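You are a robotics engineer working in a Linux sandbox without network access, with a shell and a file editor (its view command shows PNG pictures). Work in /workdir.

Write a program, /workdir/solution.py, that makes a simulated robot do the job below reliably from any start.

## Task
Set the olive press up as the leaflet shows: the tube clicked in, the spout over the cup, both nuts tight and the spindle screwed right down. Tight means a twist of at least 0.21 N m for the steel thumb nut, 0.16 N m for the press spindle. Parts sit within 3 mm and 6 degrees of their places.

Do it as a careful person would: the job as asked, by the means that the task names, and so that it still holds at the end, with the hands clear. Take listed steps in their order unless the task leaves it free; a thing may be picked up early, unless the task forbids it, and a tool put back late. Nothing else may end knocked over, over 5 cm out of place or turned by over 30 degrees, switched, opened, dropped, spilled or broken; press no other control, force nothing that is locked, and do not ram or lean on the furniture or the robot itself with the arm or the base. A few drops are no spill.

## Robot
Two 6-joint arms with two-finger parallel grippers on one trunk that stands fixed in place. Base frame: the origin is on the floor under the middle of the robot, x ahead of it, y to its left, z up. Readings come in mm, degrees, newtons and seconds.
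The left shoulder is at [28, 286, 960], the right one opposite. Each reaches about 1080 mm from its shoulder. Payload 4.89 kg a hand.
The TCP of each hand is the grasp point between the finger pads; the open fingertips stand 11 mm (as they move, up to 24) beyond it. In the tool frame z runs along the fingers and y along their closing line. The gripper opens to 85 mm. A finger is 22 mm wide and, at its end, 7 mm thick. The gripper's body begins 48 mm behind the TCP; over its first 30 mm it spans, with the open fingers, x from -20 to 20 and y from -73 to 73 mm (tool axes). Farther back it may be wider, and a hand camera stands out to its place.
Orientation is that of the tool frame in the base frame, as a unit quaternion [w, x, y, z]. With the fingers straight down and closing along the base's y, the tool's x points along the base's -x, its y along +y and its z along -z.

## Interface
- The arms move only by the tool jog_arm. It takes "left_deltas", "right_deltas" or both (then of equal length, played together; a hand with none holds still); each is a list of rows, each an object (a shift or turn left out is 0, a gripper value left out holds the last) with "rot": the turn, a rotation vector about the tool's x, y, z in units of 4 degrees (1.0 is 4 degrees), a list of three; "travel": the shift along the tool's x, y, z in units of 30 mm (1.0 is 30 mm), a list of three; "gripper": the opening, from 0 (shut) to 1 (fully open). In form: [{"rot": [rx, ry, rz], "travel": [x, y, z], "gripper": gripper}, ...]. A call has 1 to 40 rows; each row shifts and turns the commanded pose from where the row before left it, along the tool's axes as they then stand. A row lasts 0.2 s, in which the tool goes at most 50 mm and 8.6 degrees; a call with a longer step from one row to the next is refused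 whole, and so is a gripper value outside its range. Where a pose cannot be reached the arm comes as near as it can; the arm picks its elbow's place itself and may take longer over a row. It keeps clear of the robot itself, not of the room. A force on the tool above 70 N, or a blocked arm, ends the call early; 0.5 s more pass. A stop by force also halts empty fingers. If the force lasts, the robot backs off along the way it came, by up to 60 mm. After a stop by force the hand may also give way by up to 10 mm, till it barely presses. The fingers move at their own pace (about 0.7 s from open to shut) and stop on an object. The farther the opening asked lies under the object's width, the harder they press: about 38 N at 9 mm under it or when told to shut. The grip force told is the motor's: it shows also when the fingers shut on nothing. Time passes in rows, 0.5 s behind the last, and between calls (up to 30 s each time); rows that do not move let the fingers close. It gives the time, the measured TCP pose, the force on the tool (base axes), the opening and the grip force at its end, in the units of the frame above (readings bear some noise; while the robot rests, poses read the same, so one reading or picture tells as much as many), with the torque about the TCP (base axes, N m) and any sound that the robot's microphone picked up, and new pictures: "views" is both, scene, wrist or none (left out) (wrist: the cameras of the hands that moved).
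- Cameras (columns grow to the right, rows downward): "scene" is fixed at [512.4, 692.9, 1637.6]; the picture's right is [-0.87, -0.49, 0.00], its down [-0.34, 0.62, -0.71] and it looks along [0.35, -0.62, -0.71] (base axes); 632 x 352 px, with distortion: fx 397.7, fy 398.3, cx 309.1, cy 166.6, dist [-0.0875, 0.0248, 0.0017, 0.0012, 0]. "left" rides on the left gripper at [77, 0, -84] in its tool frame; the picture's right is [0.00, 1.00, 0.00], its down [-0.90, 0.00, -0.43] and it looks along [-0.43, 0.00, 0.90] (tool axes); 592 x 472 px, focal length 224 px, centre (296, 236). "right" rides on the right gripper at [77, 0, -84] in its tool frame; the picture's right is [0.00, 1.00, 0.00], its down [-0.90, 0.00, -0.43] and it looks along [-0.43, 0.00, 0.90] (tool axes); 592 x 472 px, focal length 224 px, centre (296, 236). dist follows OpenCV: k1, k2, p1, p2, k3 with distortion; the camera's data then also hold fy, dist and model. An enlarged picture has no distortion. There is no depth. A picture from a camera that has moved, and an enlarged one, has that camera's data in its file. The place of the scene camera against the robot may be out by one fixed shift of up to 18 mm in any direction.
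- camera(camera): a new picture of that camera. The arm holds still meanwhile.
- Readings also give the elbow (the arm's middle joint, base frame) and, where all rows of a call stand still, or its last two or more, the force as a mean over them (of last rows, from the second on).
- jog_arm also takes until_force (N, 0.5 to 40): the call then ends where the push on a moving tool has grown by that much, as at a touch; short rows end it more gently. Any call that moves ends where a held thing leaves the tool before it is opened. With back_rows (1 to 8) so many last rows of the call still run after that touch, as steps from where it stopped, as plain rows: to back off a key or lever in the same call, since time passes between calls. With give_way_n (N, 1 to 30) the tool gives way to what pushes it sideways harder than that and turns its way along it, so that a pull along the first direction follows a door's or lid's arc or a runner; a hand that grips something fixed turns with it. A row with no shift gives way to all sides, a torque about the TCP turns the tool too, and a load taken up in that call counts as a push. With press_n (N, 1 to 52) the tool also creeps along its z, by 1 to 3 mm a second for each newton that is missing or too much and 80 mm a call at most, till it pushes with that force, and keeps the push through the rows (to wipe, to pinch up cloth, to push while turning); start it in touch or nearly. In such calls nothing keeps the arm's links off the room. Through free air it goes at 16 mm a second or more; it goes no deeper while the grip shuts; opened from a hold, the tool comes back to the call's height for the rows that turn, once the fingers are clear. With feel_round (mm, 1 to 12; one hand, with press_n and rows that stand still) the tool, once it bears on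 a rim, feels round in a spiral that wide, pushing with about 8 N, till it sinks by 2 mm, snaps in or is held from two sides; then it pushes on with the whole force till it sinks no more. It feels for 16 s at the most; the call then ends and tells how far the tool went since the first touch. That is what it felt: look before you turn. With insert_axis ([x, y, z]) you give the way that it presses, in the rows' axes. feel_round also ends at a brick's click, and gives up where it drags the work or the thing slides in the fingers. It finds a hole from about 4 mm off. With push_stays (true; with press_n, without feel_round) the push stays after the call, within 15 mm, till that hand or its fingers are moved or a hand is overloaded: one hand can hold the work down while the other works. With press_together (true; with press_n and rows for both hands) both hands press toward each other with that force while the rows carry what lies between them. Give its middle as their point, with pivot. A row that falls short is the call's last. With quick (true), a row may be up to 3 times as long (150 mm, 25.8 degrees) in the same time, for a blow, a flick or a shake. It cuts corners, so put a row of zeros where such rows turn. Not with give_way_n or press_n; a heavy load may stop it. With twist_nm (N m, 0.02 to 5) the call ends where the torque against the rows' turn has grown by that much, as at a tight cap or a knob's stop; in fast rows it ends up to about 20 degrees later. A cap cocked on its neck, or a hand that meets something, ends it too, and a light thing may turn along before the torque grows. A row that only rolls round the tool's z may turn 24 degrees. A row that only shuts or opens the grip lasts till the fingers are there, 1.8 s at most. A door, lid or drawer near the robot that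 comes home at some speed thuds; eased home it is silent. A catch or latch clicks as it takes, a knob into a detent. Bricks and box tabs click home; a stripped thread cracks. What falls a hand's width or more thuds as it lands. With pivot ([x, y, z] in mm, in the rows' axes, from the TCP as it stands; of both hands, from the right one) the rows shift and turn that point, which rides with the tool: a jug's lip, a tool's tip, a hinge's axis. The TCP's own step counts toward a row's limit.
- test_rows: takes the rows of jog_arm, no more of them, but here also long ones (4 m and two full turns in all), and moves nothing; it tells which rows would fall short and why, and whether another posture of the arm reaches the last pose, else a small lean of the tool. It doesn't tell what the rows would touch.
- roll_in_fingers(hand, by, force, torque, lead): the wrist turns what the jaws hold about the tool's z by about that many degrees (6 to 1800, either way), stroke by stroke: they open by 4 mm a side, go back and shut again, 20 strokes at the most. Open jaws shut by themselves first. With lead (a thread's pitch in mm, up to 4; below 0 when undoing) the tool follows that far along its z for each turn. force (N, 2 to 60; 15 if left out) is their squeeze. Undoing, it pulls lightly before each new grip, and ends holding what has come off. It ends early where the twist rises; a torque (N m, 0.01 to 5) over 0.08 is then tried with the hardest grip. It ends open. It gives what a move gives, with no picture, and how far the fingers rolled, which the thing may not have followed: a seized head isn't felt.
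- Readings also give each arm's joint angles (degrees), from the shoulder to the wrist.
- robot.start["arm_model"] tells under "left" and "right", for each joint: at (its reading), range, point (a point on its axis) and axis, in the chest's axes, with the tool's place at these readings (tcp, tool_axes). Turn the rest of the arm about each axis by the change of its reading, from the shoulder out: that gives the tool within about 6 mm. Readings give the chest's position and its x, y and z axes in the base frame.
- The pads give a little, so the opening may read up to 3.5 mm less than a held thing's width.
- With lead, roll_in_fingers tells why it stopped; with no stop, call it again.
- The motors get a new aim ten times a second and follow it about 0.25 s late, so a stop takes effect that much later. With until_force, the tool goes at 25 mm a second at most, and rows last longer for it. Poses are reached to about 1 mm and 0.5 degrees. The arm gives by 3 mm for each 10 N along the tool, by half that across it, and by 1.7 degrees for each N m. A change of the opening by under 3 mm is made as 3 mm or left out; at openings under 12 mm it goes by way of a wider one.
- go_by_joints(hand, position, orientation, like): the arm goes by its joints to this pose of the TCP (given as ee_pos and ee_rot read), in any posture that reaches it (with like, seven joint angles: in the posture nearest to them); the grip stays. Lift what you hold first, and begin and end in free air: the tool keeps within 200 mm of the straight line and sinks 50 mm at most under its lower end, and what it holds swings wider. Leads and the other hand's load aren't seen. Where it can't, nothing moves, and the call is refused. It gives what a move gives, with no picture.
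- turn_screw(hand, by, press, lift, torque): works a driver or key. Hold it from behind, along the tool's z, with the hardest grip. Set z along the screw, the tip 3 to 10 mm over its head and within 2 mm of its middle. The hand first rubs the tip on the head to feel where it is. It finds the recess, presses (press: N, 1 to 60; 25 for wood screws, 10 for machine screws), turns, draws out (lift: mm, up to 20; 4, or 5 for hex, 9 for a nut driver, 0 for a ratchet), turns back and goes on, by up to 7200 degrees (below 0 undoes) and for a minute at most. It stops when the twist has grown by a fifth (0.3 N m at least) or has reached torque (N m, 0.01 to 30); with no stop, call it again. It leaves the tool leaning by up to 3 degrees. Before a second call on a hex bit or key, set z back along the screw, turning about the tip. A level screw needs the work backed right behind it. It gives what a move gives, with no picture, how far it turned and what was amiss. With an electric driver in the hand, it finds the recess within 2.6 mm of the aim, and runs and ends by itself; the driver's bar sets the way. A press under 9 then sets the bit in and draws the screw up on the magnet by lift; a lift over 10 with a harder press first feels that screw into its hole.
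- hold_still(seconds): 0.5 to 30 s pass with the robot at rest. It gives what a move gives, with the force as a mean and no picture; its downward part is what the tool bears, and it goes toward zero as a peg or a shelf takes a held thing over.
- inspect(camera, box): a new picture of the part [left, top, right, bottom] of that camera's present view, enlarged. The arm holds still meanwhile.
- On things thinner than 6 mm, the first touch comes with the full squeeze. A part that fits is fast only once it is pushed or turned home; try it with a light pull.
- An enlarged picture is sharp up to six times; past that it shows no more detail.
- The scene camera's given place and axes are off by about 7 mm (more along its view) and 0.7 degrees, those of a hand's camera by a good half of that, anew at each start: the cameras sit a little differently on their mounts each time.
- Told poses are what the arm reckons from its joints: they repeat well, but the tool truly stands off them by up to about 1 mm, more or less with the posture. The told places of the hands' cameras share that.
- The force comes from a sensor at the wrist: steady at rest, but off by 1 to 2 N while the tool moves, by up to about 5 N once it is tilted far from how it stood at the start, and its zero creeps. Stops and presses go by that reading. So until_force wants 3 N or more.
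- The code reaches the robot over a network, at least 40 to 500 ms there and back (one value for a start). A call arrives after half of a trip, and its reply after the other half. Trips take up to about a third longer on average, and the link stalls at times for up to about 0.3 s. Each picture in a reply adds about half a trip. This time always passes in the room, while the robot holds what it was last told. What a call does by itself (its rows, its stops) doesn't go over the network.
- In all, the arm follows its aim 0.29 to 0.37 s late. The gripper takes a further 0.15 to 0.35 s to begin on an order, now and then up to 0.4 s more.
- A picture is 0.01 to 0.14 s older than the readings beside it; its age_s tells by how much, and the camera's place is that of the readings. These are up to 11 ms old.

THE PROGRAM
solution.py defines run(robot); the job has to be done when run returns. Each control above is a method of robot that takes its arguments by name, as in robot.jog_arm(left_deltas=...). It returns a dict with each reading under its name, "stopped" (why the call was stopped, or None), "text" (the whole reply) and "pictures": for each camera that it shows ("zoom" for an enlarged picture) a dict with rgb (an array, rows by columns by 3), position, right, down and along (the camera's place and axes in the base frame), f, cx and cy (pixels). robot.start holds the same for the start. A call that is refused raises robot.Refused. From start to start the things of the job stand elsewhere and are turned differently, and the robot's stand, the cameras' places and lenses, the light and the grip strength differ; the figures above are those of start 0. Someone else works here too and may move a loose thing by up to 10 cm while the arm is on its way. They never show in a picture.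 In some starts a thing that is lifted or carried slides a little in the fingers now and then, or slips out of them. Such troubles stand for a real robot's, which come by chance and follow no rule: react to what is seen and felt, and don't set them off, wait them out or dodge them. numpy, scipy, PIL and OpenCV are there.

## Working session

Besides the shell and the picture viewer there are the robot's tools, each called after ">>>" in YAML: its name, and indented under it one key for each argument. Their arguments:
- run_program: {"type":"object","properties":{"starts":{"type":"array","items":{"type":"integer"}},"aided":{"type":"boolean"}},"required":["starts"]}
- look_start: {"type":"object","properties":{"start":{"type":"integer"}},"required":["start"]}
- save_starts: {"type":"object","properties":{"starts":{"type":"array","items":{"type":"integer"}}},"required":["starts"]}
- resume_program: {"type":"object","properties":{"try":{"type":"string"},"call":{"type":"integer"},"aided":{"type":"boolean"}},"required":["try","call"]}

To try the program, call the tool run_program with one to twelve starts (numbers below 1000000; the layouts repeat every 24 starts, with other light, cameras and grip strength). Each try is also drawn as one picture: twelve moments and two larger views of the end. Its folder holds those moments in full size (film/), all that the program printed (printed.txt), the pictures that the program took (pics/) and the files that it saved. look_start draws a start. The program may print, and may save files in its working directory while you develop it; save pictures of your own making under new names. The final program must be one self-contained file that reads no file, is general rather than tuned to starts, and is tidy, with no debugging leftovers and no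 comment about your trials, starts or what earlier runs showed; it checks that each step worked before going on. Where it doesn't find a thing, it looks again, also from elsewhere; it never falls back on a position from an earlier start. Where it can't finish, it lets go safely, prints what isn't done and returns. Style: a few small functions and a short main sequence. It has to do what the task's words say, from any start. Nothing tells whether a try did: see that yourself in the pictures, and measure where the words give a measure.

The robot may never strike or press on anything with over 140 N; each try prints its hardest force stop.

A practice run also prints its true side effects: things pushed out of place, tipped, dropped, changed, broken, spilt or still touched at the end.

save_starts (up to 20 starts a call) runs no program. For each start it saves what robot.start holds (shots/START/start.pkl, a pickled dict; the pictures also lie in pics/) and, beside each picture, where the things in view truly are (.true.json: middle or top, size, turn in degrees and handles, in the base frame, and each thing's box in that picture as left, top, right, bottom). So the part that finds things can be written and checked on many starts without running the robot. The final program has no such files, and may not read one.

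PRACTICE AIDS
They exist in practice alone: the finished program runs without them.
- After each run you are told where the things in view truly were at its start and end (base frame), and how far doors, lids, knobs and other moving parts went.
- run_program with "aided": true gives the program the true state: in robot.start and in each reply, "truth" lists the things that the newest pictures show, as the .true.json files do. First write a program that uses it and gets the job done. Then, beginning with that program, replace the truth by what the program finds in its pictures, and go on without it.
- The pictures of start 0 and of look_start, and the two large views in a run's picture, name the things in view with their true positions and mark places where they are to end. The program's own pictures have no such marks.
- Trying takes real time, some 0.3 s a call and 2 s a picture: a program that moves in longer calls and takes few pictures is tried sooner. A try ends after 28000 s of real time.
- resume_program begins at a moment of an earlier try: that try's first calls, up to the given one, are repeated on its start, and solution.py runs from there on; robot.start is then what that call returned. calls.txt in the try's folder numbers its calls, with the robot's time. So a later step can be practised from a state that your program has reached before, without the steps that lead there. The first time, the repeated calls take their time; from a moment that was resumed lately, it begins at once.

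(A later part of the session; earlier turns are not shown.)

```bash
cd /workdir && cat src/00_head.py src/40_arm.py src/50_parts.py
```

```text
"""Sets up the olive press in the order of its leaflet.

Lengths are in mm, angles in degrees, and poses are 4x4 matrices in the robot's base frame.
"""
import contextlib
import dataclasses
import functools
import itertools
import math

import cv2
import numpy as np
from scipy.ndimage import gaussian_filter1d
from scipy.optimize import least_squares
from scipy.spatial.transform import Rotation


class Trouble(Exception):
    """A step did not work out."""


# ---------------------------------------------------------------- moving an arm

ROW_TRAVEL, ROW_TURN = 30.0, 4.0                # the units of a row
REST = np.array([-12.0, -8, 98, 100, 90, 0])
FLIP_POSTURES = {False: np.array([-11.0, -11, 130, 179, 81, -5]), True: np.array([-10.0, 3, 91, -26, -81, -5])}


class Arm:
    """One arm with its gripper and camera; blocks maps names to the things that it must not hit."""

    def __init__(self, robot, side, blocks):
        self.robot, self.side, self.blocks = robot, side, blocks
        self.outwards = 1 if side == 'left' else -1
        self.other = self.press = self.wood = self.table_view = None
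        self.held = None                        # the held part's pose in the tool's axes
        self.taken = None                       # the thing that was last gripped, as it then lay
        self.load, self.things, self.correction, self.rest = [], [], np.eye(4), REST
        self.sounds = ''
        self.read(robot.start)
        self.aim = self.pose
        self.full_view = Picture(robot.start['pictures'][side], self.correction, [])
        self.mount = inverse(self.pose) @ self.full_view.told

    def call(self, control, **arguments):
        try:
            return getattr(self.robot, control)(**arguments)
        except self.robot.Refused as refusal:
            self.aim = self.pose
            raise Trouble(f'the robot refused a call ({refusal})') from refusal

    def read(self, reply):
        value = lambda name: np.array(reply[f'{self.side}_{name}'], float)
        self.pose = shift(*value('ee_pos'))
        self.pose[:3, :3] = Rotation.from_quat(np.roll(value('ee_rot'), -1)).as_matrix()
        self.joints = np.delete(value('joint angles'), 2)
        self.force, self.moment, self.opening = value('force'), value('moment'), float(value('opening'))
        self.reply = reply
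        self.sounds += ''.join(line for line in reply.get('text', '').splitlines() if line.startswith('heard'))

    def balls(self, joints=None, loaded=True):
        return arm_balls(self.side, self.joints if joints is None else joints, self.opening, self.load if loaded else [])

    def obstacles(self, *ignored):
        return np.array([block for name, group in self.blocks.items() if name not in ignored for block in group], float)

    def rows(self, poses, step, turn):
        """Rows that lead the commanded pose through the poses, in the tenths to which the robot takes them."""
        rows = []
        for goal in poses:
            start, whole = self.aim, between(self.aim, goal)
            count = max(1, math.ceil(max(norm(whole[:3]) / step, norm(whole[3:]) / turn)))
            for share in np.arange(1, count + 1) / count:
                six = between(self.aim, start @ nudge(share * whole)).round(1)
                rows.append({'travel': list(six[:3] / ROW_TRAVEL), 'rot': list(six[3:] / ROW_TURN)})
                self.aim = self.aim @ nudge(six)
        return rows

    def jog(self, rows, **options):
        """Plays rows; returns why they were stopped, or None."""
        for first in range(0, len(rows), 40):
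            self.read(self.call('jog_arm', **{self.side + '_deltas': rows[first:first + 40]}, **options))
            if self.reply['stopped']:
                self.aim = self.pose
                if 'left the tool' in self.reply['stopped']:
                    self.load, self.held = [], None
                break
        return self.reply['stopped']

    def follow(self, *poses, step=30, turn=7, **options):
        return self.jog(self.rows(poses, step, turn), **options)

    def move(self, *poses, step=30):
        stopped = self.follow(*poses, step=step)
        if stopped or norm(between(self.pose, poses[-1])[:3]) > 15:
            self.aim = self.pose
            raise Trouble(f'the {self.side} arm did not get through ({stopped})')

    def settle(self, goal, within=0.45):
        """Moves to a pose and takes up what the arm's dead band leaves."""
        self.move(goal)
        for _ in range(4):
            miss = between(self.pose, goal)
            if norm(miss[:3]) < within and norm(miss[3:]) < within:
                break
            self.aim = self.aim @ nudge(-0.7 * miss)
            self.move(shift(z=2.5) @ goal, shift(z=2.5) @ goal, goal, goal)

    def grip(self, opening):
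        self.jog([{'gripper': float(np.clip(opening / 85, 0, 1))}])

    def feel(self):
        """The force on the tool at rest."""
        self.jog([{}] * 3)
        self.other.read(self.reply)
        return self.force

    def raised(self, joints):
        """Postures above this one, each with how much higher it is; straight above it as far as the arm reaches."""
        tool = forward(self.side, joints)[0]
        straight = [(rise, backward(self.side, shift(z=rise) @ tool, joints[4] < 0)) for rise in (40, 80, 130, 200)]
        swung = [(15 * angle, joints - angle * np.array([0, 1, 0, 1, 0, 0])) for angle in (0, 7, 15, 25, 40)]
        return [(rise, posture) for rise, posture in straight + swung if posture is not None and abs(posture - joints).max() < 90]

    def ways_over(self, goal):
        """Postures on ways to a goal that are raised at their ends, the lowest first."""
        pairs = sorted(itertools.product(self.raised(self.joints), self.raised(goal)), key=lambda pair: pair[0][0] + pair[1][0])
        return [[self.joints, first, last, goal] for (_, first), (_, last) in pairs]

    def ways_round(self, goal):
        """Postures on curves for the load, those first on which it is least high and most over bare table."""
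        shares, (middle, blocks) = np.linspace(0, 1, 13), (self.load[0][:, :3].mean(axis=0), self.obstacles())
        tools = [forward(self.side, self.joints + min(1, share / 0.75) * (goal - self.joints))[0] for share in shares]
        start, end = carry(tools[0], middle), carry(tools[-1], middle)
        weights = np.column_stack([math.comb(3, n) * shares ** n * (1 - shares) ** (3 - n) for n in range(4)])
        curves = [weights @ [start, start + (x, 0, z), end + last, end] for x in (0, -150, -320) for z in (0, 100, 220)
                  for last in [*ring(180, 0, 12)[3:10], *ring(400, 0, 12)[3:10], *ring(180, 60, 12)[3:10], (0, 0, 60)]]

        def risk(curve):
            under = np.c_[curve[1:, :2], np.full((12, 2), (BOARD + 36, 35))]
            hazard = 250 * (gaps(under, blocks).min(axis=1) < 0) + 5 * np.maximum(TABLE_EDGE + 100 - curve[1:, 0], 0)
            return norm(np.diff(curve, axis=0)) @ (curve[1:, 2] - TABLE + hazard)

        for curve in sorted(curves, key=risk):
            postures = [backward(self.side, shift(*point - carry(tool, middle)) @ tool, goal[4] < 0) for point, tool in zip(curve, tools)]
            if all(joints is not None for joints in postures) and abs(np.diff(postures, axis=0)).max() < 45:
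                yield postures

    def leg(self, start, end, step):
        """Joint angles from start to end, for each of which the tool goes on by a step at most."""
        poses = [forward(self.side, joints)[0] for joints in np.linspace(start, end, 5)]
        steps = np.array(list(map(between, poses, poses[1:])))
        count = 4 * max(norm(steps[:, :3]).max() / step, norm(steps[:, 3:]).max() / 7)
        return np.linspace(start, end, math.ceil(count) + 1)[1:]

    def route(self, goal):
        """Joint angles along a free way to the goal, closer together where there is little room."""
        blocks, other = self.obstacles(), self.other.balls()

        def room(joints):
            balls = self.balls(joints)
            apart = norm(balls[:, None, :3] - other[:, :3]) - balls[:, 3:] - other[:, 3]
            return np.r_[gaps(balls, blocks).min(axis=0), apart.min()]

        if room(goal).min() < -4:
            raise Trouble(f'no room for the {self.side} arm')
        given = np.minimum(room(self.joints), room(goal)) - 2
        trials = [(12, self.ways_round)] * len(self.load) + [(margin, self.ways_over) for margin in (20, 10, 4, 0)]
        for margin, ways in trials:
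            for corners in ways(goal):
                free = lambda way: all(np.all(room(joints) > np.minimum(margin, given)) for joints in way)
                way = free(corners[1:-1]) and [joints for leg in zip(corners, corners[1:]) for joints in self.leg(*leg, 22 if self.load else 38)]
                if way and free(way):
                    return [joints for a, b in zip([self.joints] + way, way)
                            for joints in (self.leg(a, b, 12) if room(b).min() < 20 else [b])]
        raise Trouble(f'no free way for the {self.side} arm')

    def flip(self, flipped):
        """Turns the wrist over, where there is room for it."""
        for aside in np.outer((0, -7, 7, -14, -21), (1, 0, 0, 0, 0, 0)):
            self.travel(FLIP_POSTURES[not flipped] + aside)
            goal = FLIP_POSTURES[flipped] + aside
            pose = forward(self.side, goal)[0]
            with contextlib.suppress(Trouble):
                self.read(self.call('go_by_joints', hand=self.side, position=list(pose[:3, 3]), like=list(np.insert(goal, 2, 0)),
                                    orientation=list(np.roll(Rotation.from_matrix(pose[:3, :3]).as_quat(), 1))))
                self.aim = self.pose
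            if flipped == (self.joints[4] < 0):
                return
        raise Trouble(f'the {self.side} wrist could not be turned over')

    def travel(self, goal):
        """Goes to these joint angles through free air."""
        if (goal[4] < 0) != (self.joints[4] < 0):
            self.flip(bool(goal[4] < 0))
        if norm(between(self.aim, self.pose)[:3]) > 1.5 or norm(between(self.aim, self.pose)[3:]) > 0.8:
            log('aim off', between(self.aim, self.pose))
            self.aim = self.pose
        if abs(goal - self.joints).max() > 0.5:
            self.move(*(forward(self.side, joints)[0] for joints in self.route(goal)), step=45)

    def stand_by(self):
        self.travel(self.rest)

    def go(self, pose, flipped=False):
        goal = backward(self.side, pose, flipped)
        if goal is None:
            raise Trouble(f'out of reach of the {self.side} arm')
        self.travel(goal)

    def ease(self, poses, flipped, opening, blocks):
        """How well the arm can take all these poses: more with room about it and away from its limits."""
        postures = [backward(self.side, pose, flipped) for pose in poses]
        if any(joints is None for joints in postures) or np.ptp(postures, axis=0).max() > 180:
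            return -math.inf
        marks = []
        for joints in postures:
            balls = arm_balls(self.side, joints, opening)
            gap = gaps(balls, blocks).min()
            if min(gap, np.min(balls[:, 2] - balls[:, 3]) - TABLE) < 0:
                return -math.inf
            marks.append(12 * math.log(min(gap, 30) + 1) + min(joints[2], 45) / 3
                         - abs(joints[5]) / 25 - (abs(abs(joints[4]) - 90) / 25) ** 2)
        return min(marks)

    def view(self, target, radius, distance, azimuth, tilt, roll=0):
        """Goes to where the camera sees the ball about a target clear of the open fingers, and takes its picture."""
        sight = self.mount[:3, 3] + distance * unit(np.array([-0.17, 0, 1]))
        pose = shift(*target) @ pointing(-self.outwards * azimuth, tilt, -self.outwards * roll) @ shift(*-sight)
        if gaps(carry_balls(pose, hand_balls(85)), self.obstacles()).min() < 15:
            raise Trouble(f'no room for the {self.side} camera')
        self.other.stand_by()
        self.go(pose)
        if self.opening < 80:
            self.grip(85)
        self.feel()
        return self.snap(target, radius)

    def snap(self, target, radius):
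        """An enlarged picture of the ball about a target."""
        view = self.full_view
        view.camera = self.pose @ self.mount @ self.correction
        corners = view.project(target + radius * np.vstack([np.eye(3), -np.eye(3)]) @ view.camera[:3, :3].T)
        size = np.array(view.rgb.shape[1::-1])
        low = np.clip(corners[[0, 1, 3, 4]].min(axis=0), 0, size - 30)
        high = np.clip(corners[[0, 1, 3, 4]].max(axis=0), low + 30, size)
        reply = self.call('inspect', camera=self.side, box=[int(v) for v in (*low, *high)])
        hiders = np.vstack([carry_balls(self.pose, hand_balls(self.opening)[:-5]), self.other.balls(loaded=False)])
        return Picture(reply['pictures']['zoom'], self.correction, hiders, self.wood)


# ---------------------------------------------------------------- the parts

@dataclasses.dataclass
class Grasp:
    hold: np.ndarray        # the tool's pose in the part's frame
    width: float            # between the fingers
    opening: float          # of the fingers on their way to it
    cost: float


def grasp(fingertips, width, cost=0, spare=24):
    """The grasp in which the fingers end at a pose in the part's frame."""
    return Grasp(fingertips @ shift(z=-tip_length(width)), width, width + spare, cost)


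def balls_at(points, radius):
    return np.c_[points, np.full(len(points), radius)]


@dataclasses.dataclass(eq=False)
class Part:
    name: str
    outline: object
    tint: tuple             # of its top
    balls: np.ndarray       # cover it
    rests: list             # (pose on the table with its top over the origin, yaws to search); the best comes last
    grasps: list = ()
    makeshifts: list = ()   # grasps that will only do to shift it on the table
    symmetry: int = 0       # the least turn about its axis that leaves it as it was; 0 if it is round
    lift: float = 45        # how far it is first lifted straight up
    hang: float = 0         # how much it counts that it hangs under the fingers, where it cannot swing down
    entry: float = 12       # from how far above its place it has to go straight down
    push: float = 4         # the force with which it is felt to be down
    slack: float = 2.7      # how far from its place it may be seen
    sure: float = 0.7       # the mark from which it is taken as found when it is examined
    lookalikes: list = ()   # poses in its own frame that it is easily mistaken for
    close_outline: object = None    # the outline for close looks, against any background
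    seat_outline: object = None     # and for when it is in the press

    def __post_init__(self):
        self.close_outline = self.close_outline or self.outline
        self.seat_outline = self.seat_outline or self.close_outline

    def turned(self, pose):
        """Poses that are all as good as this one."""
        return [pose @ spin('z', angle) @ spin('x', flip) for angle in range(0, 360, self.symmetry or 10)
                for flip in ((0, 180) if self.rests is IN_THE_RACK else (0,))]

    def aligned(self, pose, model):
        """The pose, turned about its axis as near to the model as makes no difference."""
        angle = bearing((inverse(pose) @ model)[:, 0])
        return pose @ spin('z', self.symmetry * round(angle / self.symmetry) if self.symmetry else angle)

    def overturned(self):
        """Its pose upside down on the same spot, in its own frame."""
        return shift(z=2 * self.bounds(np.eye(4))[0][2]) @ spin('x', 180)

    def tumbled(self, middle):
        """The poses in which it may have come down with its middle at a point."""
        return [shift(*middle) @ spin('z', yaw) @ spin('y', pitch) @ shift(*-self.bounds(np.eye(4))[0]) for pitch in (0, 90, 180)
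                for yaw in range(0, 360 if pitch == 90 else self.symmetry or 1, 15 if self.symmetry >= 180 else 30)]

    def blocks(self, pose):
        return [(x, y, 0, 0, 0, r, z + r) for x, y, z, r in carry_balls(pose, self.balls)]

    def bounds(self, pose):
        """The middle and the radius of a ball about it."""
        middle = (self.balls[:, :3].min(axis=0) + self.balls[:, :3].max(axis=0)) / 2
        return carry(pose, middle), np.max(norm(self.balls[:, :3] - middle) + self.balls[:, 3])


PRESS_BALLS = np.vstack([balls_at([(0, y, z) for y in POSTS for z in range(810, 950, 15)], 14), (0, 0, 790, 90)])
UPRIGHT = [(np.eye(4), [0])]
IN_THE_RACK = [(shift(z=67) @ spin('y', -90), range(0, 180, 5))]

BED_PLATE = Part('press', bed_outline, RED, np.array([(0, 0, BED - 80, 80)]), [(shift(z=-TABLE), range(-20, 21, 4))])
STAND = Part('stand', stand_outline, DARK, balls_at([(x, y, 15) for x in (-15, 15) for y in (-15, 15)], 15), UPRIGHT)
CUP = Part('cup', cup_outline, BLUE, np.array([(0, 0, 23, 28)]), [(shift(-23, 0, 22) @ spin('y', 84), ()), *UPRIGHT],
           grasps=[grasp(shift(z=26) @ pointing(0, tilt), 54, tilt / 5) for tilt in (0, 12, 25)],
           makeshifts=[grasp(shift(z=z) @ pointing(0, tilt, roll) @ shift(z=10), 51, spare=16)
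                       for z, tilt in ((30, 40), (30, 50), (30, 85), (22, 130), (22, 140)) for roll in (0, 180)],
           close_outline=cup_body, sure=0.63)
PAN = Part('pan', pan_outline, STEEL, np.vstack([balls_at([*ring(73, 21, 60), *ring(72, 3, 24)], 3), (-92, 0, 10, 13)]),
           [(np.eye(4), range(0, 360, 5))], symmetry=360, lookalikes=[spin('z', angle) for angle in (-9, -4.5, 4.5, 9)],
           grasps=[grasp(spin('z', angle) @ shift(73.5, 0, 8 + abs(tilt) / 6) @ pointing(90, tilt, roll), 3, abs(tilt) / 3)
                   for angle in (140, 130, 120) for tilt in (0, -20, 20) for roll in (0, 180)])
TUBE = Part('tube', tube_outline, STEEL, balls_at([(0, 0, z) for z in (11, 31, 51)], 12),
            [(shift(-31, 0, 11) @ spin('y', 90), range(0, 360, 10))], entry=21, push=6, lookalikes=[shift(z=62) @ spin('x', 180)],
            grasps=[grasp(shift(9 - 11 * math.cos(math.radians(tilt)), 0, 42) @ pointing(0, tilt, roll), 22)
                    for tilt, roll in ((45, 0), (55, 0), (62, 180), (70, 180))],
            makeshifts=[grasp(shift(z=z) @ spin('x', skew) @ pointing(0, tilt, roll) @ shift(z=6), 22,
                              abs(z - 31) / 3 + abs(skew), spare=10 + abs(skew) / 2)
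                        for z, skew in ((31, 0), (14, 0), (48, 0), (31, -25), (31, 25))
                        for tilt in (40, 55, 70, 90, 110, 125, 140) for roll in (0, 180)],
            close_outline=functools.partial(tube_outline, tint=ANY))
MAT = Part('mat', mat_outline, OLIVE, balls_at([*ring(54, 0, 24), *ring(30, 0, 8)], 7), IN_THE_RACK,
           lift=105, hang=25, entry=27, slack=5, sure=0.6, lookalikes=[shift(z=-10), shift(z=10)], seat_outline=mat_far_side,
           grasps=[grasp(shift(x=-40) @ pointing(0, 90, roll), 10) for roll in (90, -90)])
DISC = Part('disc', disc_outline, STEEL, balls_at([*ring(56, 0, 24), *ring(30, 0, 8)], 5), IN_THE_RACK,
            lift=105, hang=25, entry=27, slack=5, lookalikes=[shift(z=-4), shift(z=4)], close_outline=disc_face,
            grasps=[grasp(shift(x=-40) @ pointing(0, 90, roll), 4) for roll in (90, -90)])
BLOCK = Part('block', block_outline, BROWN, np.vstack([balls_at(ring(50, 6, 20), 9), (0, 0, 15, 23)]), UPRIGHT, entry=24, push=6,
             grasps=[grasp(shift(z=18 + tilt / 6) @ pointing(0, tilt), 46, tilt / 5) for tilt in (0, 15, 30)],
             close_outline=block_top)
BEAM = Part('beam', beam_outline, RED, balls_at([(x, y, 12) for x in (-9, 9) for y in range(-114, 115, 19)], 13),
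            [(np.eye(4), range(0, 180, 3))], symmetry=180, entry=42, push=15, sure=0.55,
            grasps=[grasp(shift(0, tilt / 6 - y, 4 + tilt / 7) @ pointing(90, tilt, roll), 40, cost + y / 2, spare=16)
                    for y in (0, 30) for tilt, roll, cost in ((15, 0, 2), (30, 0, 4), (45, 0, 6), (55, 0, 7), (30, 180, 6), (45, 180, 16))],
            makeshifts=[grasp(shift(0, y, 3.5 + 0.36 * abs(lean) + tilt / 7) @ spin('y', lean) @ pointing(90, tilt), 40,
                              lean ** 2 / 12 + abs(y) / 3 + tilt / 8, spare=16)
                        for y in (0, -30, 30, -60, 60) for lean in (0, -8, 8, -15, 15, -21, 21) for tilt in (0, 25)])
NUT = Part('nut', nut_outline, STEEL, balls_at(ring(7, 8, 6), 9), [(shift(-8, 0, 15) @ spin('y', 90), ()), *UPRIGHT],
           push=5, close_outline=nut_body,
           grasps=[grasp(shift(tilt / 15, 0, 3 + tilt / 7) @ pointing(0, tilt), 30, tilt / 8, spare=20) for tilt in (20, 30, 40, 50)],
           makeshifts=[grasp(shift(x, 0, z) @ pointing(0, tilt, roll), 30, spare=10) for roll in (0, 180)
                       for x, z, tilt in ((0, 5, 0), (5, 10, 65), (5, 11, 90), (6, 8, 130), (5, 9, 140), (3, 10, 155))])
SPINDLE = Part('spindle', spindle_outline, BLACK,
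               np.vstack([balls_at(ring(18, 64, 6), 10), balls_at([(0, 0, z) for z in (8, 24, 40)], 9)]),
               [(shift(z=3), range(0, 60, 10)), (shift(-55, 0, 7.5) @ spin('y', 74), range(0, 360, 8))],
               symmetry=60, entry=27, push=8, sure=0.58, lookalikes=[spin('z', angle) for angle in (20, 40)],
               grasps=[grasp(shift(z=z) @ pointing(0, tilt, roll) @ shift(z=14), 55, tilt / 10 + 2 * (z - 65), spare=16)
                       for z in (65, 70) for tilt in (28, 40, 55, 70, 85) for roll in (0, 180)],
               makeshifts=[*(grasp(shift(-12, 0, 65) @ pointing(0, 90, roll), 16, spare=16) for roll in (90, -90)),
                           *(grasp(shift(z=36) @ pointing(0, tilt, roll) @ shift(z=6), 16, 25) for tilt in (110, 135) for roll in (0, 180))])
```

```bash
cd /workdir && cat src/60_look.py src/70_handle.py
```

```text
# ---------------------------------------------------------------- looking

# Stiffnesses of three shifts, three turns and the part's turn about its own axis.
ON_A_LEVEL = (0.2, 0.2, 20, 20, 20, 0.1, 0.05)     # a part that rests, in the base's axes
IN_THE_JAWS = (0.1, 0.6, 0.1, 1.5, 0.2, 1.5, 0.1)   # a part that is held, in the tool's axes
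IN_THE_PRESS = (0.1, 0.1, 0.3, 1, 1, 0.1, 0.05)     # a part that has been fitted, in the base's axes
ANYHOW = (0.05, 0.05, 0.05, 0.05, 0.05, 0.05, 0.05)
VIEWS = ((820, 340, 520, 0, 6), (850, 100, 500, 10, 12), (800, 420, 440, 35, 22))   # x, y, distance, azimuth, tilt


@dataclasses.dataclass(eq=False)
class Thing:
    """A part as seen somewhere, with a mark from 0 to 1 for how well it matched."""
    part: Part
    pose: np.ndarray
    mark: float
    astray: bool = False    # whether it may lie anyhow and anywhere

    def covers(self, other):
        hull = cv2.convexHull(carry(self.pose, self.part.balls[:, :3])[:, :2].astype(np.float32))
        middle = other.part.bounds(other.pose)[0]
        return cv2.pointPolygonTest(hull, tuple(middle[:2]), True) > -10 - self.part.balls[:, 3].min()


def refine(outline, pictures, guess, axes, stiffness, reaches):
    """Moves a guessed pose, along and about the given axes, until the outline lies on the pictures' edges."""
    def place(values, _=None):
        return axes @ nudge(values[:6]) @ inverse(axes) @ guess @ spin('z', values[6])

    values, share = fit(outline, pictures, place, stiffness, reaches)
    return place(values), share


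def identify(picture, part, guess, lookalikes, reaches=(6, 4, 2, 1, 1)):
    """The part as it rests near the guess."""
    def attempt(start):
        pose, share = refine(part.outline, [picture], start, shift(*part.bounds(guess)[0]), ON_A_LEVEL, reaches)
        return Thing(part, part.aligned(pose, guess), share * max(0, colour_match(picture, part.outline, pose)[0]))

    starts = [guess @ other for other in (np.eye(4), *lookalikes)]
    return max((attempt(start) for start in starts if norm((start - guess)[2, :3]) < 0.1), key=lambda thing: thing.mark)


def look_at(arm, part, guess, lookalikes=()):
    middle, radius = part.bounds(guess)
    return identify(arm.snap(middle, radius + 15), part, guess, lookalikes)


def look_with_both(arm, part, outline, guesses, axes, stiffness):
    """The part as both hands' cameras see it near one of the guesses, by this arm's reckoning."""
    middle, radius = part.bounds(guesses[0])
    pictures = [each.snap(middle, radius + 12) for each in (arm, arm.other)]
    pictures[1].camera = arm.press @ inverse(arm.other.press) @ pictures[1].camera
    fits = [refine(outline, pictures, guess, axes, stiffness, reaches) for guess in guesses
            for reaches in ((6, 4, 3, 2, 1, 1), (radius / 8 + 4, 5, 3, 2, 1, 1))]
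    pose, share = max(fits, key=lambda fitted: fitted[1])
    return Thing(part, part.aligned(pose, guesses[0]), share)


def stand_back(arm):
    """Both hands go out of the way, to where their cameras see the press."""
    for each in (arm, arm.other):
        each.stand_by()
        if each.opening < 80:
            each.grip(85)
    arm.feel()


def look_in_press(arm, part, seat):
    """The part as it is seen at its seat."""
    stand_back(arm)
    goal = arm.press @ seat
    guesses = [goal @ other for other in (np.eye(4), *part.lookalikes) if other[2, 2] > 0]
    return look_with_both(arm, part, part.seat_outline, guesses, shift(*part.bounds(goal)[0]), IN_THE_PRESS)


def overview(arm, view, middle_y=0):
    x, y, *stance = view
    picture = arm.view(np.array([x, middle_y + arm.outwards * y, TABLE]), 340, *stance)
    if arm.wood is None or view == VIEWS[0]:
        arm.wood = picture.wood = wood_colour(picture)
    return picture


def slots_beside(mats):
    """The places in the rack next to these mats and between them."""
    poses = [mat.pose @ shift(z=step * SLOT_PITCH) for mat in mats for step in (-1, 1, -2, 2, -3, 3)]
    taken = [mat.pose for mat in mats]
    return [pose for n, pose in enumerate(poses) if all(norm((pose - other)[:3, 3]) > 25 for other in taken + poses[:n])]


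def note(arm, things):
    """These are now the things on this arm's half of the table."""
    for thing in arm.things:
        arm.blocks.pop(thing, None)
    arm.things = things
    arm.blocks.update({thing: thing.part.blocks(thing.pose) for thing in things})


def look_round(arm, view, parts):
    """Notes which of the parts stand on this arm's half of the table, and where."""
    picture = overview(arm, view, arm.press[1, 3])
    x, y, _ = carry(inverse(arm.press), TABLE_TOP).T
    beside_press = (x < -160) | (abs(y) > 135) & ((x < 140) | (abs(y) > 250))
    in_reach = norm((TABLE_TOP - carry(MIRROR[arm.side], SHOULDER))[:, :2]) < 1040
    area = TABLE_TOP[(abs(arm.outwards * y - 320) < 350) & beside_press & in_reach]
    picture.hiders = np.vstack([picture.hiders, carry_balls(arm.press, PRESS_BALLS)])
    things = []
    for group in (set(parts) - {DISC}, set(parts) & {DISC}, {STAND}):
        candidates = []
        for part in group:
            mats = [thing for thing in things if thing.part is MAT]
            guesses = slots_beside(mats) if part is DISC else search(picture, part, area, 2 + 2 * parts.count(part))
            candidates += [identify(picture, part, guess, (), (4, 2, 1.5)) for guess in guesses]
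        for thing in sorted(candidates, key=lambda thing: -thing.mark):
            wanted = sum(other.part is thing.part for other in things) < max(1, parts.count(thing.part))
            if wanted and thing.mark > 0.15 and not any(other.covers(thing) or thing.covers(other) for other in things):
                things.append(thing)
    log('round', arm.side, *(f'{t.part.name} {t.part.bounds(t.pose)[0][:2].round()} {t.mark:.2f};' for t in things))
    note(arm, things)
    if view == VIEWS[0]:
        arm.table_view = picture
    arm.blocks['rack'] += [(*thing.pose[:2, 3], bearing(thing.pose[:, 2]), 26, 52, 0, RACK_TOP)
                           for thing in things if thing.part in (MAT, DISC)]


def find(arms, part, parts):
    """The arm that has the part before it, and the part as it sees it; parts are all that are still loose."""
    def marks(arm):
        return [thing.mark for thing in arm.things if thing.part is part] + [0]

    for view, arm in itertools.product(VIEWS, sorted(arms, key=lambda arm: -max(marks(arm)))):
        look_round(arm, view, parts)
        for thing in (thing for thing in arm.things if thing.part is part):
            closer = look_at(arm, part, thing.pose, part.lookalikes)
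            log('closer', part.name, closer.pose[:3, 3], closer.mark)
            if closer.mark > 0.25:
                thing.pose = closer.pose
                return arm, thing
    raise Trouble(f'the {part.name} was not found')


def watch(arms):
    """Each hand's whole view of the table."""
    stand_back(arms[0])
    return [arm.snap(carry(arm.press, (0, 0, BED)), 2000) for arm in arms]


def difference(old, new, tint):
    """An image of two layers: how far a picture has taken on a tint since an earlier one, and where it is not hidden."""
    pixels = np.dstack(np.indices(new.rgb.shape[:2])[::-1]) - new.centre
    points = carry(new.camera, 500 * np.dstack([pixels / new.f, np.ones(new.rgb.shape[:2])]))
    was, now = (cv2.GaussianBlur(np.sqrt(image), (0, 0), 1.2) for image in (old.sample(old.project(points)), new.rgb))
    beyond = np.maximum(now - cv2.dilate(was, None), cv2.erode(was, None) - now).max(axis=2)
    change = np.clip(beyond / 0.6 - 0.3, 0, 1) * (0.3 + 0.7 * cv2.dilate(likeness(new, tint), None))
    seen = new.shows(points)
    return np.dstack([seen * cv2.GaussianBlur(change, (0, 0), 1.5), seen])


def likeliest_spot(part, spots, change):
    """The spot at which the part, lying one way or another, covers the most change."""
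    marks = [change(spots[:, None] + carry(pose, part.balls[:, :3])).mean(axis=1) for pose in part.tumbled((0, 0, 0))]
    return spots[np.max(marks, axis=0).argmax()]


def changed_places(part, before, after, blocks):
    """The places where the pictures have changed as they would if the part had fallen there, the likeliest first."""
    images = [(new, difference(old, new, part.tint)) for old, new in zip(before, after)]

    def change(points):
        total = sum(picture.sample(picture.project(points), image) for picture, image in images)
        return total[..., 0] / (total[..., 1] + 0.5)

    room = TABLE_TOP[::2, None] + np.outer(range(8, 210, 6), (0, 0, 1))
    spots = np.vstack([piece[change(piece) > 0.17] for piece in np.array_split(room, 8)])
    height = np.concatenate([gaps(balls_at(piece, 0), blocks).min(axis=1) for piece in np.array_split(spots, 20)])
    spots = spots[(height > -3) & (height < 35)]
    for _ in range(4):
        if len(spots):
            near = norm(spots - likeliest_spot(part, spots[::len(spots) // 3000 + 1], change)) < 20 + part.bounds(np.eye(4))[1] / 3
            yield part.tumbled(likeliest_spot(part, spots[near], change))
            spots = spots[~near]


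def best_match(part, pictures, guesses):
    """The part as it lies, in whatever way, near one of the guesses."""
    def match(guess, reaches):
        pose, share = refine(part.close_outline, pictures, guess, shift(*part.bounds(guess)[0]), ANYHOW, reaches)
        inside = carry(pose, part.balls[None, :, :3])
        own = np.mean([picture.sample(picture.project(inside), image) for picture, image in zip(pictures, images)])
        return Thing(part, pose, share * min(1, own / 0.2), astray=True)

    images = [cv2.dilate(likeness(picture, part.tint), np.ones((15, 15))) for picture in pictures]
    rough = sorted((match(guess, (16, 11, 8, 5, 3)) for guess in guesses), key=lambda thing: -thing.mark)
    turns = [np.eye(4), part.overturned(), *(spin('z', angle) for angle in (20, 40) if part.symmetry == 60)]
    return max((match(thing.pose @ turn, (6, 4, 3, 2, 1, 1)) for thing in rough[:5] for turn in turns), key=lambda thing: thing.mark)


def examine(arm, part, guesses):
    """The part as it is seen from three sides, near one of the guesses."""
    (middle, radius), pictures = part.bounds(guesses[0]), []
    for distance, (azimuth, tilt) in itertools.product((330, 430), ((10, 12), (-25, 35), (55, 38), (20, 45), (0, 30), (35, 25))):
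        with contextlib.suppress(Trouble):
            pictures.append(arm.view(middle, radius + 40, distance, azimuth, tilt))
        if len(pictures) == 3:
            break
    return best_match(part, pictures, guesses) if len(pictures) > 1 else Thing(part, guesses[0], 0)


def find_stray(arms, part, parts, before, others):
    """Like find, for a part that has fallen since the pictures from before, which showed the others; None if it is not seen."""
    after, resting = watch(arms), []
    for arm in arms:
        look_round(arm, VIEWS[0], parts)
        after.append(arm.table_view)
        resting += [[thing.pose, *part.tumbled(part.bounds(thing.pose)[0])] for thing in arm.things
                    if thing.part is part and all(norm((thing.pose - other.pose)[:3, 3]) > 10 for other in others)]
    blocks = arms[0].obstacles(*(thing for arm in arms for thing in arm.things if thing.part is part))
    for guesses in itertools.chain(resting, changed_places(part, before, after, blocks)):
        arm = max(arms, key=lambda arm: arm.outwards * (guesses[0][1, 3] - arm.press[1, 3]))
        thing = examine(arm, part, guesses)
        log('stray', part.name, len(guesses), part.bounds(guesses[0])[0], '->', part.bounds(thing.pose)[0], thing.pose[:3, 2], thing.mark, truth(part.name))
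        if thing.mark > part.sure:
            for each in arms:
                same = [other for other in each.things if thing.covers(other) and (other.part is part or other.mark < 0.3)]
                note(each, [other for other in each.things if other not in same] + [thing] * (each is arm))
            return arm, thing
    return None


def calibrate(arm, press):
    """Sees the press from several sides, which gives both its pose and how the camera sits on the hand."""
    pictures = [arm.view(carry(press, (-40, 0, 800)), 175, *stance)
                for stance in ((330, 20, 30, -85), (300, 20, 45, 0), (350, 15, 33, 130), (560, 60, 42, 0))]

    def place(values, picture):
        return picture.camera @ inverse(picture.told @ nudge(values[3:])) @ press @ shift(*values[:2]) @ spin('z', values[2])

    values, share = fit(press_outline, pictures, place, [0, 0, 0] + [0.02] * 6, (12, 8, 5, 3, 2, 1.5, 1, 1))
    log('calibrate', arm.side, values, share)
    if share > 0.55:
        arm.correction, arm.press = nudge(values[3:]), press @ shift(*values[:2]) @ spin('z', values[2])
        arm.rest = arm.joints
    return share > 0.55


def press_blocks(press):
    def block(x, y, *size):
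        return (*carry(press, (x, y, 0))[:2], bearing(press[:, 0]), *size)

    return [block(-40, 0, 120, 135, 0, BOARD), block(0, 0, 20, 125, 0, 800), block(0, 0, 0, 0, 80, PAN_FLOOR),
            block(0, 0, 0, 0, 5, PAN_FLOOR + 16), block(RING_X, 0, 0, 0, 28, BOARD + 4),
            *(block(0, y, 0, 0, 9, SHOULDERS) for y in POSTS), *(block(0, y, 0, 0, 4, STUD_TOPS) for y in POSTS),
            block(330, 0, 150, 250, 0, 800), block(350, 0, 130, 250, 0, 1010)]


def survey(arms, parts):
    """Finds the press, calibrates both cameras on it and notes what stands about."""
    for view, arm in itertools.product(VIEWS[1:] + VIEWS[:1], arms):
        for guess in search(overview(arm, view), BED_PLATE, TABLE_TOP, 1):
            log('press', guess[:2, 3], bearing(guess[:, 0]))
            arm.blocks['press'] = press_blocks(guess)
            arm.blocks['unseen'] = [(*TABLE_BLOCK[:6], 870)]
            if calibrate(arm, guess) and calibrate(arm.other, arm.press):
                arm.blocks['press'] = press_blocks(arm.press)
                for each in (arm.other, arm):
                    look_round(each, VIEWS[0], parts)
                del arm.blocks['unseen']
                return
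    raise Trouble('the press was not found')


# ---------------------------------------------------------------- taking and placing

BACK = shift(z=-70)                             # from a grasp to the pose before it
HOVER = 20                                      # how far over its entry it is carried


@dataclasses.dataclass
class Plan:
    ease: float
    grasp: Grasp
    flipped: bool           # whether the wrist is turned over
    here: np.ndarray        # the part's pose when it is taken
    goal: np.ndarray = None  # and when it is let go


def easiest(arm, part, place, way, flipped, opening, rise, blocks):
    """The turn of a part at a place that suits the arm best in this grasp, and how well it does."""
    poses = part.turned(place)
    marks = [arm.ease((tool, tool @ BACK, shift(z=rise) @ tool), flipped, opening, blocks) - part.hang * tool[2, 2]
             for tool in poses @ way.hold]
    return poses[np.argmax(marks)], max(marks)


def ways_to_take(arm, thing, grasps, blocks):
    """Plans for those of the grasps in which the arm can get at a thing."""
    plans = []
    for way, flipped in itertools.product(grasps, (False, True)):
        here, ease = easiest(arm, thing.part, thing.pose, way, flipped, way.opening, thing.part.lift, blocks)
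        plans.append(Plan(ease - way.cost - 10 * flipped, way, flipped, here))
    return [plan for plan in plans if plan.ease > -math.inf]


def best_plan(arm, part, ways, place, blocks):
    """The best of the ways to take a part that also get it to this place, or None."""
    plans = []
    for plan in ways:
        goal, ease = easiest(arm, part, place, plan.grasp, plan.flipped, plan.grasp.width + 8, part.entry + HOVER, blocks)
        plans.append(dataclasses.replace(plan, ease=plan.ease + ease, goal=goal))
    return max((plan for plan in plans if plan.ease > -math.inf), key=lambda plan: plan.ease, default=None)


def plan_move(arm, thing, place, blocks):
    """A way to take a thing straight to its place, or None."""
    return best_plan(arm, thing.part, ways_to_take(arm, thing, thing.part.grasps, blocks), place, blocks)


def free_spots(arm, part, blocks):
    """Poses in which a part can rest on this arm's half of the table."""
    for (rest, _), x, y, yaw in itertools.product(part.rests[::-1], (800, 730), (400, 320, 480), (0, 45, -45, 90, -90, 135, -135, 180)):
        spot = shift(x, arm.outwards * y, TABLE) @ spin('z', yaw) @ rest
        if part.rests is not IN_THE_RACK and gaps(carry_balls(spot, part.balls), blocks).min() > 40:
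            yield spot


def plan_shift(arm, thing, place, blocks):
    """A way to shift a thing to a free spot of the table from which it can be taken to its place, or None."""
    part = thing.part
    ways = ways_to_take(arm, thing, [*part.grasps, *part.makeshifts], blocks) if part.makeshifts else []
    ways = sorted(ways, key=lambda plan: -plan.ease)[:12]
    for spot in free_spots(arm, part, blocks):
        plan = best_plan(arm, part, ways, spot, blocks)
        if plan and plan_move(arm, Thing(part, spot, 1), place, blocks):
            return plan
    return None


def reach(arm, tool, part):
    """Goes forward, with care, to a pose in which the open fingers stand about a part."""
    arm.settle(tool @ shift(z=-50))
    for _ in range(2):
        if not arm.follow(tool, step=5, until_force=6) or norm(between(arm.pose, tool)[:3]) < 2.5:
            return
        log('touch', between(tool, arm.pose), arm.force)
    raise Trouble(f'the fingers met something at the {part.name}')


def close_on(arm, way, part):
    arm.grip(way.width - 12)
    if not max(way.width - 5, 1.5) < arm.opening < way.width + 7:
        raise Trouble(f'the fingers missed the {part.name}')


def take(arm, thing, plan):
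    """Grips the thing and lifts it; the arm then knows it as its load."""
    part, here = thing.part, plan.here
    arm.other.stand_by()
    arm.grip(plan.grasp.opening)
    arm.go(here @ plan.grasp.hold @ BACK, plan.flipped)
    if not thing.astray:
        arm.feel()
        seen = look_at(arm, part, here, [other for other in part.lookalikes if other[2, 2] > 0])
        log('seen', part.name, between(here, seen.pose), seen.mark)
        if seen.mark < 0.15 or norm(between(here, seen.pose)) > 15:
            raise Trouble(f'the {part.name} is no longer where it was')
        here = seen.pose
    tool = here @ plan.grasp.hold
    reach(arm, tool, part)
    close_on(arm, plan.grasp, part)
    log('grip', part.name, arm.opening, arm.force)
    arm.blocks.pop(thing, None)
    arm.taken = Thing(part, here, 1)
    carry_as(arm, part, here)
    arm.move(shift(z=part.lift) @ tool, step=12)


def carry_as(arm, part, pose):
    arm.held = inverse(arm.pose) @ pose
    arm.load = [carry_balls(arm.held, part.balls)]


def swung(pose, pads, angles, slides):
    """The poses to which a held part can swing and slide between the pads."""
    return [pads @ spin('y', angle) @ shift(-x, 0, -z) @ inverse(pads) @ pose for angle in angles for x, z in slides]


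def check_hold(arm, part):
    """Measures how the part sits in the fingers."""
    arm.feel()
    guess, pads = arm.pose @ arm.held, arm.pose @ shift(z=15)
    sight = unit((pads - arm.pose @ arm.mount)[:3, 3])
    lookalikes = [guess @ other for other in part.lookalikes if abs((arm.held @ other - arm.held)[1, 3]) < 2]
    nearby = [*lookalikes, *(shift(*step * sight) @ guess for step in (-5, 5)), *swung(guess, pads, (-9, 9), [(0, 0)])]
    slides = np.unique(np.round(carry(inverse(pads) @ guess, part.balls[:, :3])[:, ::2] / 20), axis=0) * 20
    for guesses in (nearby, swung(guess, pads, range(-75, 76, 15), [(0, 0), *slides[::len(slides) // 14 + 1]])):
        seen = look_with_both(arm, part, part.close_outline, [guess, *guesses], pads, IN_THE_JAWS)
        log('hold', part.name, between(pads, seen.pose @ inverse(guess) @ pads), seen.mark)
        if seen.mark > 0.55:
            break
    if seen.mark < 0.42:
        raise Trouble(f'the {part.name} has shifted in the fingers')
    carry_as(arm, part, seen.pose)


def lower(arm, part, goal, start, end):
    """Takes the held part down to a touch, giving way to the side where it binds; returns its height over the goal."""
    tool = goal @ inverse(arm.held)
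    arm.settle(shift(z=start) @ tool)
    free, aside = arm.feel(), np.zeros(2)
    for height in np.arange(start - 3, end - 1, -3):
        if arm.follow(*[shift(*aside, height) @ tool] * 3):
            raise Trouble(f'the {part.name} could not be lowered ({arm.reply["stopped"]})')
        push = arm.force - free
        log('   down', height, arm.pose[:3, 3] - tool[:3, 3], push)
        if push[2] > part.push:
            arm.move(shift(*aside, max(height, arm.pose[2, 3] - tool[2, 3] - 1)) @ tool)
            break
        aside = np.clip(aside + push[:2] / 6, -3, 3)
    log('lower', arm.pose[:3, 3] - tool[:3, 3], push, aside)
    return arm.pose[2, 3] - tool[2, 3]


def release(arm, by=12):
    arm.grip(arm.opening + by)
    arm.load, arm.held = [], None
    arm.move(arm.aim @ BACK, step=10)


def go_over(arm, part, goal):
    """Carries the held part to above a goal."""
    arm.go(shift(z=part.entry + HOVER) @ goal @ inverse(arm.held), arm.joints[4] < 0)


def set_aside(arm, part, spot):
    """Sets the held part down on the table or, feeling for its slot, in the rack."""
    go_over(arm, part, spot)
    for y in (0, 2, -2, 4, -4):
        if lower(arm, part, shift(y=y) @ spot, part.entry + 15, -15) < 10 or part.rests is not IN_THE_RACK:
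            break
    release(arm)


def usable(arm, part, goals):
    """Those of the goals to which the arm can lower the part as it is held."""
    blocks = arm.obstacles('table') - (0, 0, 0, 0, 0, 0, 3)
    for goal in goals:
        tool = goal @ inverse(arm.held)
        if arm.ease((tool, shift(z=part.entry) @ tool), arm.joints[4] < 0, arm.opening, blocks) > -math.inf:
            yield goal


def fit_in(arm, part, goal):
    """Lowers the held part into its place, trying to the sides where it will not go in, and lets go.

    A layer is not lowered to a touch, as a finger is under it; it slides down the tube by itself.
    """
    layer = part.rests is IN_THE_RACK
    go_over(arm, part, goal)
    for x, y in ((0, 0), (0, 0), (0, 1.7), (0, -1.7), (1.7, 0), (-1.7, 0)):
        check_hold(arm, part)
        turns = [goal] if part.symmetry >= 180 else [goal @ spin('z', angle) for angle in sorted(range(-40, 41, 8), key=abs)]
        goal = next(usable(arm, part, turns), None)
        if goal is None:
            break
        if norm(between(arm.pose @ arm.held, goal)[3:]) > 6:
            go_over(arm, part, goal)
        if lower(arm, part, shift(x, y) @ goal, part.entry, 0 if layer else -8) < 2.2:
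            return release(arm, 8 if layer else 12)
        arm.move(shift(z=part.entry + HOVER / 2) @ goal @ inverse(arm.held), step=8)
    raise Trouble(f'the {part.name} would not go into its place')


def bring(seer, thing, seat):
    """Takes a thing to its seat in the press and returns the arm that did so.

    Where no grasp will do for that, it only shifts the thing to a better spot, and returns None.
    """
    for arm, planner in itertools.product((seer, seer.other), (plan_move, plan_shift)):
        plan = planner(arm, thing, arm.press @ seat, arm.obstacles(thing, 'table'))
        if plan:
            log('plan', thing.part.name, arm.side, planner.__name__, plan.ease, *(backward(arm.side, T @ plan.grasp.hold, plan.flipped).round() for T in (plan.here, plan.goal)))
            take(arm, thing, plan)
            if planner is plan_shift:
                return set_aside(arm, thing.part, plan.goal)
            fit_in(arm, thing.part, plan.goal)
            return arm
    raise Trouble(f'there is no way to take the {thing.part.name}')


def back_off(arm):
    """Puts down what the hand still holds, if possible where it came from, or draws the empty hand away."""
    if arm.held is not None:
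        arm.follow(shift(z=30) @ arm.aim, step=8)
        part, origin = arm.taken.part, arm.taken.pose
        spots = [origin, *free_spots(arm, part, arm.obstacles('table')), *part.turned(origin)]
        for spot in [*itertools.islice(usable(arm, part, spots), 4), origin]:
            with contextlib.suppress(Trouble):
                if arm.held is not None:
                    return set_aside(arm, part, spot)
    if arm.held is None and gaps(arm.balls(), arm.obstacles()).min() < 70:
        arm.grip(arm.opening + 14)
        arm.follow(arm.aim @ BACK, step=10)


@contextlib.contextmanager
def attempt(arms):
    """After a mishap, gets the hands clear so that the step can be tried again."""
    try:
        yield
    except Trouble as trouble:
        print(f'Mishap: {trouble}.')
        log('TROUBLE', trouble, truth(*str(trouble).split()))
        for arm in arms:
            back_off(arm)
```

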